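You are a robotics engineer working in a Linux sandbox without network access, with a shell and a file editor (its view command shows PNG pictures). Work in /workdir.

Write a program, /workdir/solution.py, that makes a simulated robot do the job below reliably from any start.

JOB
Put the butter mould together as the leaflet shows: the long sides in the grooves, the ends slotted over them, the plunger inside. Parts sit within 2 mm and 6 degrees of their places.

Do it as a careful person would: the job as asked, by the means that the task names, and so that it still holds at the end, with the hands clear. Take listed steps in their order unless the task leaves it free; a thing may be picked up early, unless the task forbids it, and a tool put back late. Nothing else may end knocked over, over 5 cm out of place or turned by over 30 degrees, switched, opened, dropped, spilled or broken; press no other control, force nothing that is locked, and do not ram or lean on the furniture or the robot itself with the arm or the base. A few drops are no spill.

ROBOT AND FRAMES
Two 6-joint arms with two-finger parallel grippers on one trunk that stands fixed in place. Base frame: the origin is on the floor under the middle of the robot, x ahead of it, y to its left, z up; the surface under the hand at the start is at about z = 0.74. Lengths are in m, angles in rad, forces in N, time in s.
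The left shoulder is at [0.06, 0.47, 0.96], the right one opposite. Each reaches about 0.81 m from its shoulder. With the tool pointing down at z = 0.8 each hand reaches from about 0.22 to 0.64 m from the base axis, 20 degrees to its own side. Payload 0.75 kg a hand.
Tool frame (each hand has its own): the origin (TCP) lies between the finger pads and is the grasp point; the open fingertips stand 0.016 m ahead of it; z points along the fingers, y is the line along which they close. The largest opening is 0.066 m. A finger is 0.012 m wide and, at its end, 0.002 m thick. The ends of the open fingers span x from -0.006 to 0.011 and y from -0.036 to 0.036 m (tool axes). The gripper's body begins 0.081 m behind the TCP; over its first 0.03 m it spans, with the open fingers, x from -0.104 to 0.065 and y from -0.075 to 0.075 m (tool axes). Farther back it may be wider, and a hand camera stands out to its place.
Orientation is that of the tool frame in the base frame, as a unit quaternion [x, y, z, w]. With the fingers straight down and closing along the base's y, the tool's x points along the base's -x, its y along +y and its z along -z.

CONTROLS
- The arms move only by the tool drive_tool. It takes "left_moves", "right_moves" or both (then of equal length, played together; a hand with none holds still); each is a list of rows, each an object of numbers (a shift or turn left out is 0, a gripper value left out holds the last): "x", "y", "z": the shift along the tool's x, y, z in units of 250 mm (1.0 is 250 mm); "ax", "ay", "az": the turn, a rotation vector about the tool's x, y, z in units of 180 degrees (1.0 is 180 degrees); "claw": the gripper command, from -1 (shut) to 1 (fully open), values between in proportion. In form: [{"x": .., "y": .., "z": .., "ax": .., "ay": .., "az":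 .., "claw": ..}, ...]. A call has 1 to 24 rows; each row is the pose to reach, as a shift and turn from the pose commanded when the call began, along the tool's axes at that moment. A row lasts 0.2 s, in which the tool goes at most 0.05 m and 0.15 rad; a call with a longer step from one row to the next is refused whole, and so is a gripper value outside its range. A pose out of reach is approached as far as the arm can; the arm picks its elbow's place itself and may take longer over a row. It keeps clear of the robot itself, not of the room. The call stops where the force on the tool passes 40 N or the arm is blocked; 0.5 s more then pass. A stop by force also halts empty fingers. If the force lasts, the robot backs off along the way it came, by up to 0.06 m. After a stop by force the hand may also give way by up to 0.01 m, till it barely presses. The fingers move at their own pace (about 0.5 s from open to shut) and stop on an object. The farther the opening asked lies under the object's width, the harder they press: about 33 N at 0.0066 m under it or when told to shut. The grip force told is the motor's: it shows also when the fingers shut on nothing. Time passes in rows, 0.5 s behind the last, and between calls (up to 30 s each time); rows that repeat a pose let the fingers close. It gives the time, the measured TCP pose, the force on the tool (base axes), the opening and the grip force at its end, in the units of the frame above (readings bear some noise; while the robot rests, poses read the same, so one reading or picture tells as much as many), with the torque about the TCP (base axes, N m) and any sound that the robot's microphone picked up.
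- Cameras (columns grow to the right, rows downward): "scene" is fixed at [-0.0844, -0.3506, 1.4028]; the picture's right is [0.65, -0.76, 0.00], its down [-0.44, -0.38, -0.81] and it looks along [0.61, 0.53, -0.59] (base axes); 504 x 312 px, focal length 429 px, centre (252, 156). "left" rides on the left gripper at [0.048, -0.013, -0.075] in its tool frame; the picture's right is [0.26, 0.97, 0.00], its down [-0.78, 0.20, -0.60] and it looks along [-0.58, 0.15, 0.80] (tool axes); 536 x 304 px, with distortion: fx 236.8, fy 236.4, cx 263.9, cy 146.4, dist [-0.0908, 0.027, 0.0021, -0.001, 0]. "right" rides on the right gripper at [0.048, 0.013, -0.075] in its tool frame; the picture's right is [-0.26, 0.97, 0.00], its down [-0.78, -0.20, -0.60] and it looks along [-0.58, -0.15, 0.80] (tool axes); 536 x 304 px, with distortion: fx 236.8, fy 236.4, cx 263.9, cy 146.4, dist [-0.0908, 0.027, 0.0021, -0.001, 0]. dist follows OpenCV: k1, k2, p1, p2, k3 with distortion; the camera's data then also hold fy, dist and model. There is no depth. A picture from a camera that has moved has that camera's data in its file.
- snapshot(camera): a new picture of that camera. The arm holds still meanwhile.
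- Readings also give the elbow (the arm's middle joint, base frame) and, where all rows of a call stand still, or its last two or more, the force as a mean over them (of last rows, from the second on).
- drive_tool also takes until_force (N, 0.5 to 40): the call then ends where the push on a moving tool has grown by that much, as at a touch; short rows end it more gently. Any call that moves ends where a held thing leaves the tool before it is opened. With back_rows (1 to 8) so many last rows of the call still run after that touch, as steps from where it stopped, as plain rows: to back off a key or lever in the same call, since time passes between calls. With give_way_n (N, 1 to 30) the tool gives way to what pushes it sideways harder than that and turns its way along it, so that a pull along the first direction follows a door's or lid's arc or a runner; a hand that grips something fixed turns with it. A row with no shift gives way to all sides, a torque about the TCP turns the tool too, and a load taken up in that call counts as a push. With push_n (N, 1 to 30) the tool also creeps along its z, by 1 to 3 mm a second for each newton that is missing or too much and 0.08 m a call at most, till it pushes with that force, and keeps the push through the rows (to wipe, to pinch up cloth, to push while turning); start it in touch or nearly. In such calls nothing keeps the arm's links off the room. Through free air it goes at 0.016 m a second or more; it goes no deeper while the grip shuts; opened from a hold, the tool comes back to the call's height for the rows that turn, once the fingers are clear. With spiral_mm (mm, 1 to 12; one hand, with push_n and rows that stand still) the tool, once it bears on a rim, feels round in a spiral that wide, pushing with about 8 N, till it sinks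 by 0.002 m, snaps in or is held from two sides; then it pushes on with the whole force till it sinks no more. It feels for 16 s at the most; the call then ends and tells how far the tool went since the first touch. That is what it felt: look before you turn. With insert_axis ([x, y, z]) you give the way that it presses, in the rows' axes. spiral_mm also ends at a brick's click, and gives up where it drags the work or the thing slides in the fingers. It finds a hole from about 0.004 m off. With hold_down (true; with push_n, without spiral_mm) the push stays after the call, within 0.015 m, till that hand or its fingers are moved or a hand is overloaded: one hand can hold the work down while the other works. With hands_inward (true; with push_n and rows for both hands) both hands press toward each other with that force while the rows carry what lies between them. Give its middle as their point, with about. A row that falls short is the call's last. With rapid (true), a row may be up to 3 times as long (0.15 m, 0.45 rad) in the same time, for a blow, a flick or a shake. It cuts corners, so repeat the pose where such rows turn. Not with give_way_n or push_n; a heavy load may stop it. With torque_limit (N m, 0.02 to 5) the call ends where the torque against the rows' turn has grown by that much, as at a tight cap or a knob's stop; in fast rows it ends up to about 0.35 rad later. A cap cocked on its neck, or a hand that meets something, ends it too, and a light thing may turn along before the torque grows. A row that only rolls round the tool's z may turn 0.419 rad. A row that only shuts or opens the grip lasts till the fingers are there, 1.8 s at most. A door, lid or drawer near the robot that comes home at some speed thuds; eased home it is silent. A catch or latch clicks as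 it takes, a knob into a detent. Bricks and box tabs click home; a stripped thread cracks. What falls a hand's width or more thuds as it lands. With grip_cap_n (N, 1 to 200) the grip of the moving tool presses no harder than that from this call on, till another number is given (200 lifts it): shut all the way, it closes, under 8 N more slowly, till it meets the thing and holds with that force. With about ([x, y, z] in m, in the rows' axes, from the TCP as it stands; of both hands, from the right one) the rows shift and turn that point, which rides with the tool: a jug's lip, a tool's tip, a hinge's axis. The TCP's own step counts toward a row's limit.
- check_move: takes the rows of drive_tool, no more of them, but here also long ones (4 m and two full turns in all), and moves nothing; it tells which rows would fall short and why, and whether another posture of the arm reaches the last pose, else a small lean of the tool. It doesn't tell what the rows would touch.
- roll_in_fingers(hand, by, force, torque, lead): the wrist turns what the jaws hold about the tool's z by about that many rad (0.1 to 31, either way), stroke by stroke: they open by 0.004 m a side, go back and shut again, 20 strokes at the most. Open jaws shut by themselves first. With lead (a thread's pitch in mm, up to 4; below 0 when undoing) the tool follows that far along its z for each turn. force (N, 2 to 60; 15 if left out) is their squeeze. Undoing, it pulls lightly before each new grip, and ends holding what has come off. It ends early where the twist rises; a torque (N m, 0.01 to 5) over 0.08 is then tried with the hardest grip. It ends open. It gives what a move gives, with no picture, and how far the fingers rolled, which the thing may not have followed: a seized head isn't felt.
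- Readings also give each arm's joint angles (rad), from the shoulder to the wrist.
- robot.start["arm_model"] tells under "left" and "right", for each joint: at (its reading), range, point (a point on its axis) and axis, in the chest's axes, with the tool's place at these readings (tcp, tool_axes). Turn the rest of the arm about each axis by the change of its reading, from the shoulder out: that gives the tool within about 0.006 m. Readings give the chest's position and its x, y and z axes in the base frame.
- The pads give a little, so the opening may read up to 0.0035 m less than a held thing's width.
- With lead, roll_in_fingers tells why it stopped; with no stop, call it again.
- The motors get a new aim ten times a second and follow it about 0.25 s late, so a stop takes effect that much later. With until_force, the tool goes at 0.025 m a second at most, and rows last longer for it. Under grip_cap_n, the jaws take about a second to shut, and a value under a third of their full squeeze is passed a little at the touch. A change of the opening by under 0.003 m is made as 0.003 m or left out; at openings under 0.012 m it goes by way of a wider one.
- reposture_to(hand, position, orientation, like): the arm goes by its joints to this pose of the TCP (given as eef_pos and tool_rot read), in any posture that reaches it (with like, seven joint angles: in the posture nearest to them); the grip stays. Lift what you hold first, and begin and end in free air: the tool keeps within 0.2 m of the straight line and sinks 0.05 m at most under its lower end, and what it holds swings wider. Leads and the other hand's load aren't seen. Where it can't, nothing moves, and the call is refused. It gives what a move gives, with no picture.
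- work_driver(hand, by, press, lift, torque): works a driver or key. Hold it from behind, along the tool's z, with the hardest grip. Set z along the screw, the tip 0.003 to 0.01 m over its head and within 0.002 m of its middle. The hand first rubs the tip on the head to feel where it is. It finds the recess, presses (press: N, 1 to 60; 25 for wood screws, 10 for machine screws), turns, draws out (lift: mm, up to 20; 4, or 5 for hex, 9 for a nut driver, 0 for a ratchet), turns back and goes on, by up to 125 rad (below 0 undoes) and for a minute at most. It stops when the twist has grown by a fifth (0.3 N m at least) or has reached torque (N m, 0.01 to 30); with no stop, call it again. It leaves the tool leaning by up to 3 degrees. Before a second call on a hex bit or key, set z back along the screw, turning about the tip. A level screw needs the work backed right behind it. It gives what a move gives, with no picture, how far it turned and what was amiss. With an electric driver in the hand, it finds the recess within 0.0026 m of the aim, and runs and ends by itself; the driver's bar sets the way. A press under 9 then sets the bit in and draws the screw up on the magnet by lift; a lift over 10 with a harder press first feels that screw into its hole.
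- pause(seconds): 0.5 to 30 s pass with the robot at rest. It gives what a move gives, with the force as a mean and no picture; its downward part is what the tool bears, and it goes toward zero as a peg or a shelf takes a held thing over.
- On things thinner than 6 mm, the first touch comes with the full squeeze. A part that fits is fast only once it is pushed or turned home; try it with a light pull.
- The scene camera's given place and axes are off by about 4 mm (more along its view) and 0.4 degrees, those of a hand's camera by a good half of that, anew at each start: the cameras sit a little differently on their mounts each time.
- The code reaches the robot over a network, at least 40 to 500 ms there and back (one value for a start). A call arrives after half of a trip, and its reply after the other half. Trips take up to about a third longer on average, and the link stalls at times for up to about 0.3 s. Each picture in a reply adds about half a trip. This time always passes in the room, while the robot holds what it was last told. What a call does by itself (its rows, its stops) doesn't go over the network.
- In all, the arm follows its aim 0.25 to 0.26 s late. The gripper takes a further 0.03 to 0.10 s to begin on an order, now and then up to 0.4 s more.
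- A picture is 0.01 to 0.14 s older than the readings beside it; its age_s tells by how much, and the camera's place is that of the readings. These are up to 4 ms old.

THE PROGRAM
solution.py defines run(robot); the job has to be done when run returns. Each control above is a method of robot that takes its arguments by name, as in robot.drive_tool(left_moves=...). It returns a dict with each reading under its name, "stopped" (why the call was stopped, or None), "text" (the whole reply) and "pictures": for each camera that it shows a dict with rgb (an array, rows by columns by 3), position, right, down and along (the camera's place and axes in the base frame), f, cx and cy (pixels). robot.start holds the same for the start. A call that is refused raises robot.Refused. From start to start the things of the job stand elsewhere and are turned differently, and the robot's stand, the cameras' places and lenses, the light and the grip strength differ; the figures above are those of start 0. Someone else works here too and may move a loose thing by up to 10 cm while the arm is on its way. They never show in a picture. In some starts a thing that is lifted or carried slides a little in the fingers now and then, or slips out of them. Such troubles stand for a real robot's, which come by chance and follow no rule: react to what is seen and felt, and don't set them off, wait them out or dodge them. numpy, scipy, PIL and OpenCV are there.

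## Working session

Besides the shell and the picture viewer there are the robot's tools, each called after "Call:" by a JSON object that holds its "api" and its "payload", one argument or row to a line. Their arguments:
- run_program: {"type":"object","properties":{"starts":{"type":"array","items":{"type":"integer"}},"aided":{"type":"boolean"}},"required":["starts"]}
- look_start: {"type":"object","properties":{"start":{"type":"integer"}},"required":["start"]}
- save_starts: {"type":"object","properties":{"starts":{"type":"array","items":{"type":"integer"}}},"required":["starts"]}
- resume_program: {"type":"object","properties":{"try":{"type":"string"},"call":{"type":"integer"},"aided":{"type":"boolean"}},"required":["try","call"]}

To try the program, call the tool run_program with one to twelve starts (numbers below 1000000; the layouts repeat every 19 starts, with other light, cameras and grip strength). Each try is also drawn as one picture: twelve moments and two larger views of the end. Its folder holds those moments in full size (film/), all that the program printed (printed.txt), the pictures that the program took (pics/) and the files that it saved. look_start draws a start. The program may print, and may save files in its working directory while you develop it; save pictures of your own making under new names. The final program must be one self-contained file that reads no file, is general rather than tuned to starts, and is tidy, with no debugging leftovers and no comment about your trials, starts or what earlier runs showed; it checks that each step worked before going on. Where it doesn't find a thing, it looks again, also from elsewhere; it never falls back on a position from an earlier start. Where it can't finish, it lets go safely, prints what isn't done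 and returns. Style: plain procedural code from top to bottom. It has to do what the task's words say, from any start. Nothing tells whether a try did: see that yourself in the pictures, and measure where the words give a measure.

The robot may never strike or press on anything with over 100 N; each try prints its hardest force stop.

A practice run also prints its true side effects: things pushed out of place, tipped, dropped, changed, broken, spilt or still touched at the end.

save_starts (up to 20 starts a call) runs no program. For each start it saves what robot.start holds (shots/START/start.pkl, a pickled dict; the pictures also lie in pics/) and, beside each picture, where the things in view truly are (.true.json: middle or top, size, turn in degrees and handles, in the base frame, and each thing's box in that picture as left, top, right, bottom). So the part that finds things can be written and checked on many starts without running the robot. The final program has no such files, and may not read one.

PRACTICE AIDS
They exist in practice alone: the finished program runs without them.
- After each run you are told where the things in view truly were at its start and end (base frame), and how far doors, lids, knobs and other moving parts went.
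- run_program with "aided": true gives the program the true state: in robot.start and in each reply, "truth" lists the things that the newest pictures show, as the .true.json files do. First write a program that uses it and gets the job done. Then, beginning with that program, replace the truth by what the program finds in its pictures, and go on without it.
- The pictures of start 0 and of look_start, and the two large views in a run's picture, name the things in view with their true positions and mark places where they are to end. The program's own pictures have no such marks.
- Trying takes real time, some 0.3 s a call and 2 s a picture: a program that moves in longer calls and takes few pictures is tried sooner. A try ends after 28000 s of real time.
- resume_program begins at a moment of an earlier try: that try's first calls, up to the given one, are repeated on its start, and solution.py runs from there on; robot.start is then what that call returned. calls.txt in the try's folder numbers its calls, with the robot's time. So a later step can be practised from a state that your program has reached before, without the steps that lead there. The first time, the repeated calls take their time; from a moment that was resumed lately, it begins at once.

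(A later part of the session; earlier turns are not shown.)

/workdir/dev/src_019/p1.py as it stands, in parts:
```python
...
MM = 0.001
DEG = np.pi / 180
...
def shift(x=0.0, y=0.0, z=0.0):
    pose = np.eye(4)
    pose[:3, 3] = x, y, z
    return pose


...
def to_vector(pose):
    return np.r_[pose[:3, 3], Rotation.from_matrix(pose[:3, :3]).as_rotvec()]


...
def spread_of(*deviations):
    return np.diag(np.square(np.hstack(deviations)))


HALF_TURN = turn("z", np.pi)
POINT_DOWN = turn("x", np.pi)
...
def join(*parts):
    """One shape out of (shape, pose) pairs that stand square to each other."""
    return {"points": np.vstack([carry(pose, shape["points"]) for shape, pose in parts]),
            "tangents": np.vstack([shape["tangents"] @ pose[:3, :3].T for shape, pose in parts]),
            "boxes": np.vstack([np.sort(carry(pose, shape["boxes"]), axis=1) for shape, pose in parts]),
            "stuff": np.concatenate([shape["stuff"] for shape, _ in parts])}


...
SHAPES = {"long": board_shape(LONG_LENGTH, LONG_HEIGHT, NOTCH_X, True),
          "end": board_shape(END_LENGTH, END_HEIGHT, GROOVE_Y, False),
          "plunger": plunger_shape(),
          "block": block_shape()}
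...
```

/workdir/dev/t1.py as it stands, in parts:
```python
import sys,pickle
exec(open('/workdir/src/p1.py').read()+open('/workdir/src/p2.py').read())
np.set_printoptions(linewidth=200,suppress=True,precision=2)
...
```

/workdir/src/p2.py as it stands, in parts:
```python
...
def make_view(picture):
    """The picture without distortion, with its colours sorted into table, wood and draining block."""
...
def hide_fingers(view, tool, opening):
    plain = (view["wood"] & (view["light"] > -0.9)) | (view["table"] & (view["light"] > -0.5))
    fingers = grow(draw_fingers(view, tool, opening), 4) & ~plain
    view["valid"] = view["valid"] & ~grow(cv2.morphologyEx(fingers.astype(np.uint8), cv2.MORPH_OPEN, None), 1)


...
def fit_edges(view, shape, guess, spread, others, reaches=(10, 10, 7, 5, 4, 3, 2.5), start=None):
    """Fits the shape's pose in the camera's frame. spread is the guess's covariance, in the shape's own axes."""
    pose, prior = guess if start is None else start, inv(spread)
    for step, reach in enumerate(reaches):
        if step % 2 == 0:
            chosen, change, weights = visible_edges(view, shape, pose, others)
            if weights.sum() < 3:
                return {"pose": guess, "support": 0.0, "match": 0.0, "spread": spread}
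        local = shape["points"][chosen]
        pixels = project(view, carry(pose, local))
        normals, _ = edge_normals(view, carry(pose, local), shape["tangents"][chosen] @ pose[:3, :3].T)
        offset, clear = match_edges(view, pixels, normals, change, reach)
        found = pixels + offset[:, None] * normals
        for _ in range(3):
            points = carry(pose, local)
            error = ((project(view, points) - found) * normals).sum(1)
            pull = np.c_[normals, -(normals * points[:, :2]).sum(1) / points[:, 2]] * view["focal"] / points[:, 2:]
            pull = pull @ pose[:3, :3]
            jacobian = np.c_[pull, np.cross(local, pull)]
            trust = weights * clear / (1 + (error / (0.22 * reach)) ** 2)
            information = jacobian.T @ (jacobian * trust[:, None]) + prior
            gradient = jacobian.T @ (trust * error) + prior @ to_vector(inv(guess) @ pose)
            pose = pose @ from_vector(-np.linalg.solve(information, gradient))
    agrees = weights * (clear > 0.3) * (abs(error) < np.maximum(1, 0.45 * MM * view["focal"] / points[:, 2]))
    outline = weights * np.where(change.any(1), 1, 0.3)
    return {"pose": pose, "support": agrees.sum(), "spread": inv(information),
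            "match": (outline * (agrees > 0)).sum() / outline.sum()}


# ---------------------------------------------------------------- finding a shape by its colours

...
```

View /workdir/dev/z1.png

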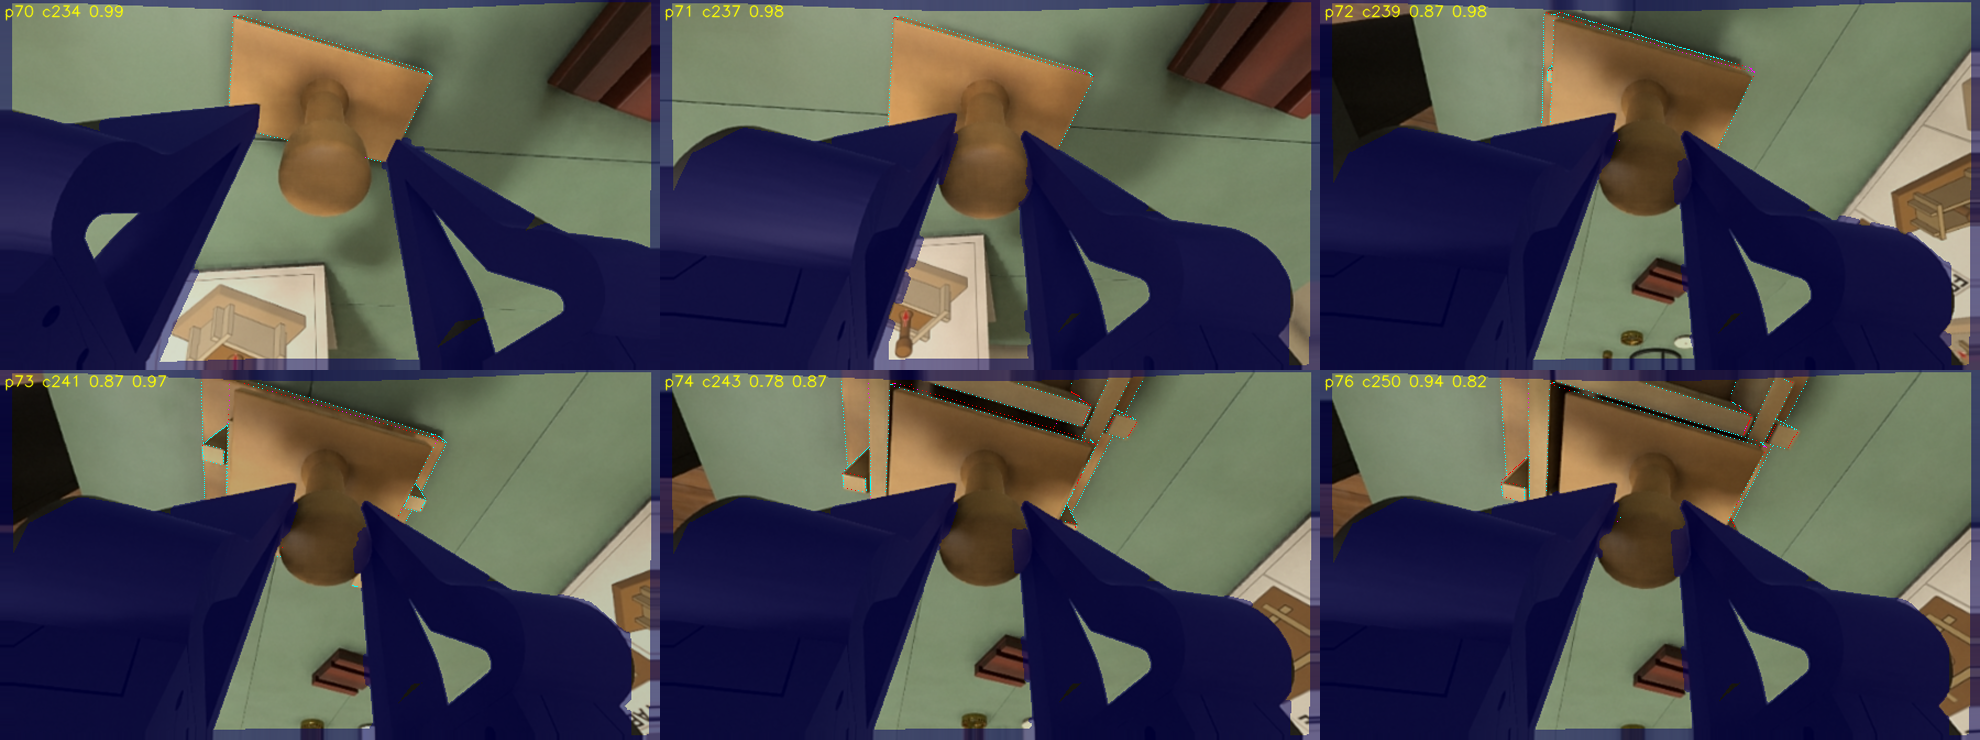

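```bash
cd /workdir
python - <<'EOF'
s=open('/workdir/src/p2.py').read()
old=s[s.index('    outline = weights * np.where(change.any(1), 1, 0.3)'):s.index('# ---------------------------------------------------------------- finding a shape by its colours')]
new='''    # The edges of each direction count nearly alike in the match, for the short ones alone fix a board lengthwise.
    outline = weights * np.where(change.any(1), 1, 0.3)
    direction = abs(shape["tangents"][chosen]).argmax(1)
    even = outline / (np.bincount(direction, outline)[direction] + EVEN)
    return {"pose": pose, "support": agrees.sum(), "spread": inv(information),
            "match": (outline * (agrees > 0)).sum() / outline.sum(), "even": (even * (agrees > 0)).sum() / even.sum()}


'''
open('/workdir/dev/p2x.py','w').write(s.replace(old,new).replace('"match": 0.0,','"match": 0.0, "even": 0.0,')+'\nEVEN=5\n')
EOF
cat > dev/t_track.py <<'EOF'
import sys,pickle,re
exec(open('/workdir/src/p1.py').read()+open('/workdir/dev/p2x.py').read())
np.set_printoptions(linewidth=200,suppress=True,precision=1)
def about(grip,S):
    A=np.kron(np.eye(2),grip[:3,:3]);A[:3,3:]=np.cross(grip[:3,3],grip[:3,:3].T).T
    return A@S@A.T
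def held(d):
    for e in pickle.load(open(d+'/log.pkl','rb')):
        for f in e['fits']:
            b=f['shape']['boxes'];k=[k for k in('long','end','plunger') if b.shape==SHAPES[k]['boxes'].shape and abs(b-SHAPES[k]['boxes']).max()<1e-5]
            if k and not f['k'] and 'fingers' in e and abs(e['fingers'][1]-(.028 if k[0]=='plunger' else .01))<.004: yield e,f,k[0];break
T=spread_of(.3*MM,.3*MM,.3*MM,.3*DEG,.2*DEG,.3*DEG);Lo=T+spread_of(1.5*MM,0,4*MM,.5*DEG,3*DEG,.3*DEG)
if __name__=='__main__':
  for d in sys.argv[1:]:
    txt=open(d+'/dbg.txt').read();last=-99;lastk=None;rows=[];cnt=0
    for e,f,k in held(d):
        new=e['n']-last>2 or k!=lastk;last=e['n'];lastk=k
        if new:
            if rows: print(' '.join(rows))
            cur=f['fit']['pose'];rows=[];cnt=0;tool=e['fingers'][0]
            g=inv(tool)@cur;g=g@POINT_DOWN;g=g if g[0,0]>0 else g@HALF_TURN
            rows.append('%s p%d %s roll/yaw %s:'%(d[5:8]+d[14:],e['n'],k,to_vector(g)[[3,5]]/DEG))
        cnt+=1
        if cnt>9: continue
        v=make_view(e['picture']);hide_fingers(v,*e['fingers']);grip=inv(cur)@tool
        t=fit_edges(v,SHAPES[k],cur,about(grip,T),f['others'],(4,4,3,2.5));s='%.0f'%(100*t['even'])
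        if t['even']<.87:
            b=max((fit_edges(v,SHAPES[k],cur@grip@shift(z=z*MM)@inv(grip),about(grip,Lo),f['others']) for z in(-4,0,4,8,12,16)),key=lambda r:r['even'])
            o=to_vector(inv(grip)@inv(cur)@b['pose']@grip);s+='>%.0f(p%d %.0f,%.0f,%.1fd)'%(100*b['even'],e['n'],o[0]/MM,o[2]/MM,o[4]/DEG)
            if b['even']>t['even']+.15 and b['even']>.75: cur=b['pose'];s+='!'
        rows.append(s)
    print(' '.join(rows))
EOF
(python dev/t_track.py runs/019_start0 runs/019_start3 runs/019_start1 runs/019_start2 > /tmp/a.txt &  python dev/t_track.py runs/020_start0 runs/020_start4 runs/020_start17 runs/020_start11 runs/020_start3 > /tmp/b.txt; wait); cat /tmp/a.txt /tmp/b.txt | cut -c1-260
```

```text
0190 p6 long roll/yaw [0.4 0.1]: 93 55>95(p7 -1,1,3.1d)! 93 92 91 91 80>91(p12 0,-0,-0.7d) 76>94(p13 0,-0,-0.7d)! 91
0190 p27 long roll/yaw [-0.9  0.2]: 90 66>96(p28 -1,0,2.9d)! 91 90 87 92 89 89 89
0190 p42 end roll/yaw [-0.7  0.1]: 98 34>98(p43 -0,13,1.8d)!
0190 p48 end roll/yaw [-0.7  0.1]: 100 36>60(p49 -0,5,1.7d) 47>98(p50 -0,5,1.7d)! 98 98 96 96 91 93
0193 p6 long roll/yaw [-0.2  0. ]: 90 35>94(p7 -1,3,6.5d)! 88 58>91(p9 0,-1,-2.9d)! 90 89
0193 p17 long roll/yaw [-0.4  0.2]: 92 54>93(p18 -1,0,3.2d)! 84>86(p19 -0,-0,0.1d) 87 50>87(p21 -1,1,2.6d)! 51>86(p22 0,-0,-2.9d)! 85>85(p23 0,-0,0.1d) 87>87(p24 0,-0,0.0d) 87
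0193 p33 end roll/yaw [0.3 0.1]: 97 95
0193 p39 end roll/yaw [-1.   0.6]: 55>94(p39 3,4,3.1d)! 51>93(p40 -0,5,-0.0d)! 90 98 55>98(p43 -0,0,-3.0d)! 98 96 58>98(p46 -0,1,1.2d)! 97
0191 p13 long roll/yaw [-0.   0.1]: 95 91 90 87>88(p16 -0,1,-0.4d) 87>87(p17 -0,1,-0.6d) 88 88
0191 p25 long roll/yaw [0.4 0. ]: 93 87 86>86(p27 0,-0,0.1d) 87>87(p28 -0,0,-0.1d) 82>86(p29 -0,0,-0.0d) 86>86(p30 -0,0,-0.1d)
0191 p36 end roll/yaw [-0.3  0. ]: 99 98
0191 p41 end roll/yaw [-0.   0.1]: 99 99 100 99 99
0191 p51 end roll/yaw [-0.5 -0.3]: 97 96
0191 p56 end roll/yaw [-0.4  0.1]: 99 98 96 96 97 97
0191 p73 plunger roll/yaw [  0.3 -89.8]: 94 90 89 96 96 97 97
0192 p14 long roll/yaw [-1.  -0.1]: 93 84>85(p15 0,-0,0.2d) 91 88
0192 p23 long roll/yaw [-1.   0.1]: 93 78>79(p24 0,-1,0.5d) 93 93 92 91
0192 p34 end roll/yaw [ 0.  -0.1]: 98 88
0192 p40 end roll/yaw [ 0.1 -0. ]: 99 100 100 99
0192 p49 end roll/yaw [-0.1 -0.2]: 98 93
0192 p54 end roll/yaw [0.1 0. ]: 99 99 99 99 99 98 98
0192 p67 plunger roll/yaw [-0.1 89.9]: 84>84(p67 0,-0,-0.1d) 97 76>92(p69 0,-3,1.0d)! 48>98(p70 -3,3,2.7d)!
0200 p6 long roll/yaw [0.1 0.3]: 92 91 91 92 94
0200 p16 long roll/yaw [0.1 0.2]: 89 94 90 93 91 92 92 93
0200 p29 long roll/yaw [-0.2  0.1]: 93 94 91 92
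0200 p38 end roll/yaw [-0.1 -0.1]: 97 26>78(p39 -0,7,2.3d)!
0200 p43 end roll/yaw [-0.1  0. ]: 100 94 74>75(p45 -0,1,0.4d) 76>71(p46 -0,1,0.6d) 67>68(p47 -0,1,0.5d) 68>69(p48 -0,1,0.2d)
0200 p54 end roll/yaw [-0.2 -0.3]: 99 49>98(p55 -0,5,3.6d)!
0200 p59 end roll/yaw [-0.2 -0. ]: 100 52>53(p60 -0,1,0.1d) 77>83(p61 0,0,-0.2d) 64>67(p62 -0,1,-0.5d) 66>66(p63 0,0,-0.6d)
0200 p69 plunger roll/yaw [ 0.3 89.9]: 95 83>81(p70 -1,1,0.8d) 69>89(p71 1,0,0.7d)! 70>82(p72 -3,0,2.7d) 69>96(p73 -0,-0,-1.3d)! 96
0200 p80 plunger roll/yaw [ -0.8 -90. ]: 81>99(p80 1,0,0.2d)! 96 88 68>84(p83 1,-1,-0.6d)! 82>81(p84 1,0,-0.6d) 83>88(p85 1,0,-0.4d) 84>88(p86 1,0,-0.5d) 76>83(p87 1,0,-0.4d) 81>82(p88 1,0,-0.6d)
0200 p94 plunger roll/yaw [ -0.5 -89.9]: 99 94 78>79(p96 1,-1,0.2d) 92 67>95(p98 1,-1,0.3d)! 91
0200 p106 long roll/yaw [-0.  36.1]: 82>90(p106 -0,2,-0.3d) 5>5(p107 0,11,2.2d)
0200 p112 long roll/yaw [-0.1 35.9]: 87>88(p112 -0,-1,0.1d) 3>62(p113 -1,22,-6.4d)
0200 p118 long roll/yaw [ 0.  36.2]: 82>84(p118 0,2,-0.3d) 5>5(p119 0,13,0.8d)
0200 p124 long roll/yaw [ 0.1 35.9]: 89 3>57(p125 -1,17,-6.3d)
0200 p130 long roll/yaw [ 0.2 36.2]: 83>86(p130 -0,2,-0.0d) 4>59(p131 -1,22,-5.4d)
0204 p9 long roll/yaw [-0.1 -0. ]: 93 82>85(p10 0,-1,0.5d) 47>93(p11 -0,0,2.5d)! 90
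0204 p18 long roll/yaw [-0.4  0.1]: 93 88 85>91(p20 0,-1,0.5d) 91 88
0204 p28 end roll/yaw [-0.3 -0.3]: 98 93
0204 p34 end roll/yaw [0.4 0.1]: 61>64(p34 0,0,-0.2d) 96 97 95 98 98 97 98 93
0204 p52 end roll/yaw [ 0.1 -0.4]: 94 93
0204 p58 end roll/yaw [-0.1  0.1]: 59>66(p58 0,-0,-0.3d) 97 97 97 96 97 96
0204 p71 plunger roll/yaw [ -0.3 -89.9]: 96 85>77(p72 1,1,0.8d) 63>75(p73 -0,-1,0.3d) 79>77(p74 -0,1,-0.6d) 63>95(p75 0,14,0.9d)! 47>88(p76 -1,6,-1.5d)! 30>84(p77 -0,17,0.2d)!
0204 p88 long roll/yaw [  0.6 -77.1]: 91 4>6(p89 -0,18,0.6d)
0204 p94 long roll/yaw [  0.2 -77.3]: 91 4>6(p95 -0,17,0.1d)
0204 p107 long roll/yaw [ -0.7 -78.1]: 87 1>16(p108 0,-6,-0.3d)
0204 p113 long roll/yaw [ -0.2 -78.5]: 94 5>5(p114 0,10,1.4d)
02017 p9 long roll/yaw [0.  0.2]: 92 92 86>87(p11 0,-0,0.0d) 87>87(p12 0,-0,0.0d) 91 92 93 91 88
02017 p24 long roll/yaw [-0.   0.1]: 95 82>82(p25 0,-0,0.0d) 89 88 85>86(p28 0,-0,-0.0d)
02017 p34 end roll/yaw [-1.  -0.1]: 97 89
02017 p39 end roll/yaw [-0.4 -0.2]: 99 91 96 95 95 96 95 95 95
02017 p96 end roll/yaw [-0.7 -0.2]: 91 94
02017 p101 end roll/yaw [-0.2  0. ]: 99 96 95 94 94 95 95 95 96
02017 p131 plunger roll/yaw [-0.2 89.8]: 93 73>77(p132 -1,0,0.3d) 83>87(p133 1,0,1.9d) 98 94 68>82(p136 -0,-0,-1.1d) 64>87(p137 -2,0,1.8d)! 57>61(p138 1,0,-0.1d) 58>64(p139 0,-0,-1.4d)
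02017 p160 long roll/yaw [-1.3 89.3]: 79>82(p160 0,0,-0.3d) 7>9(p161 0,-5,0.8d)
02017 p166 long roll/yaw [-1.3 89.2]: 78>81(p166 0,0,-0.3d) 2>12(p167 1,-0,3.1d)
02017 p172 long roll/yaw [-1.4 89.1]: 84>85(p172 -0,1,-0.1d) 2>7(p173 -0,4,-2.1d)
02017 p178 long roll/yaw [-1.3 89.1]: 84>87(p178 1,-0,-0.3d) 3>5(p179 1,4,4.0d)
02011 p9 long roll/yaw [-0.5 -0.3]: 92 91 90 84>87(p12 -0,0,-0.0d) 87
02011 p19 long roll/yaw [-0.4 -0.5]: 91 94 87 91 90 88 90 90 89
02011 p36 end roll/yaw [-0.3 -0.1]: 87>87(p36 -0,0,0.0d) 96
02011 p41 end roll/yaw [-0.1 -0. ]: 98 97 97 96 95 95 96 96 94
02011 p176 end roll/yaw [-0.5  0.1]: 91 92
02011 p182 end roll/yaw [-0.5 -0.2]: 99 85>85(p183 0,0,-0.2d) 89 97
02011 p205 plunger roll/yaw [ -0.5 -89.9]: 86>91(p205 -0,-0,0.2d) 69>77(p206 1,-5,1.0d) 81>80(p207 1,-2,3.5d) 32>90(p208 -0,-1,2.5d)! 42>45(p209 -0,5,-0.2d)
02011 p212 plunger roll/yaw [ -1.6 -89.1]: 36>36(p212 -0,4,-0.4d) 15>71(p213 -0,4,2.2d) 11>29(p214 0,0,1.4d)
0203 p6 long roll/yaw [-0.1 -0.1]: 91 37>90(p7 -1,2,6.3d)! 39>89(p8 -1,1,4.4d)! 89 92 90 90 90 89
0203 p42 long roll/yaw [-3.2 -0.7]: 55>56(p42 1,-1,0.1d) 72>70(p43 0,0,0.0d) 70>73(p44 0,-0,0.1d) 46>62(p45 0,-2,-0.2d) 39>65(p46 0,-4,0.4d) 44>62(p47 0,-5,0.2d) 41>61(p48 0,-4,-0.0d) 43>60(p49 -0,-4,0.1d) 39>66(p50 0,-1,2.3d)
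0203 p103 long roll/yaw [-6.5 -0.5]: 48>71(p103 0,-0,2.7d) 52>59(p105 2,-1,1.2d) 49>52(p107 1,-1,0.8d) 20>45(p109 -1,-2,-1.5d) 50>52(p111 -0,-1,-0.2d)
```

```bash
cd /workdir; ls dev src; wc -l src/*; cat dev/build.sh
```

```text
dev:
an1.pkl
an1.py
an2.py
an3.py
build.sh
cal0.py
cal1.py
col.py
dbg.py
e1.py
e2.py
e3.py
e4.py
e5.py
e6.py
e7.py
fing.pkl
fing.py
fing2.py
g.pkl
geo.py
knob.py
ov.py
ov0.png
ov1.png
ov2.png
ov3.png
p2x.py
probe_lib.py
sheet.py
src_019
sum.py
t1.py
t_hold.py
t_scene.py
t_slide.py
t_track.py
v0.py
z.py
z1.png
z2.png

src:
p1.py
p2.py
p3.py
p4.py
p5.py
  174 src/p1.py
  291 src/p2.py
  424 src/p3.py
  220 src/p4.py
  263 src/p5.py
 1372 total
#!/bin/sh
# build.sh [final | testfile]
cd /workdir
if [ "$1" = final ]; then cat src/p1.py src/p2.py src/p3.py src/p4.py src/p5.py > solution.py
else cat src/p1.py src/p2.py src/p3.py src/p4.py src/p5.py $1 dev/dbg.py > solution.py; fi
python -c "compile(open('solution.py').read(),'s','exec')" && wc -l solution.py
```

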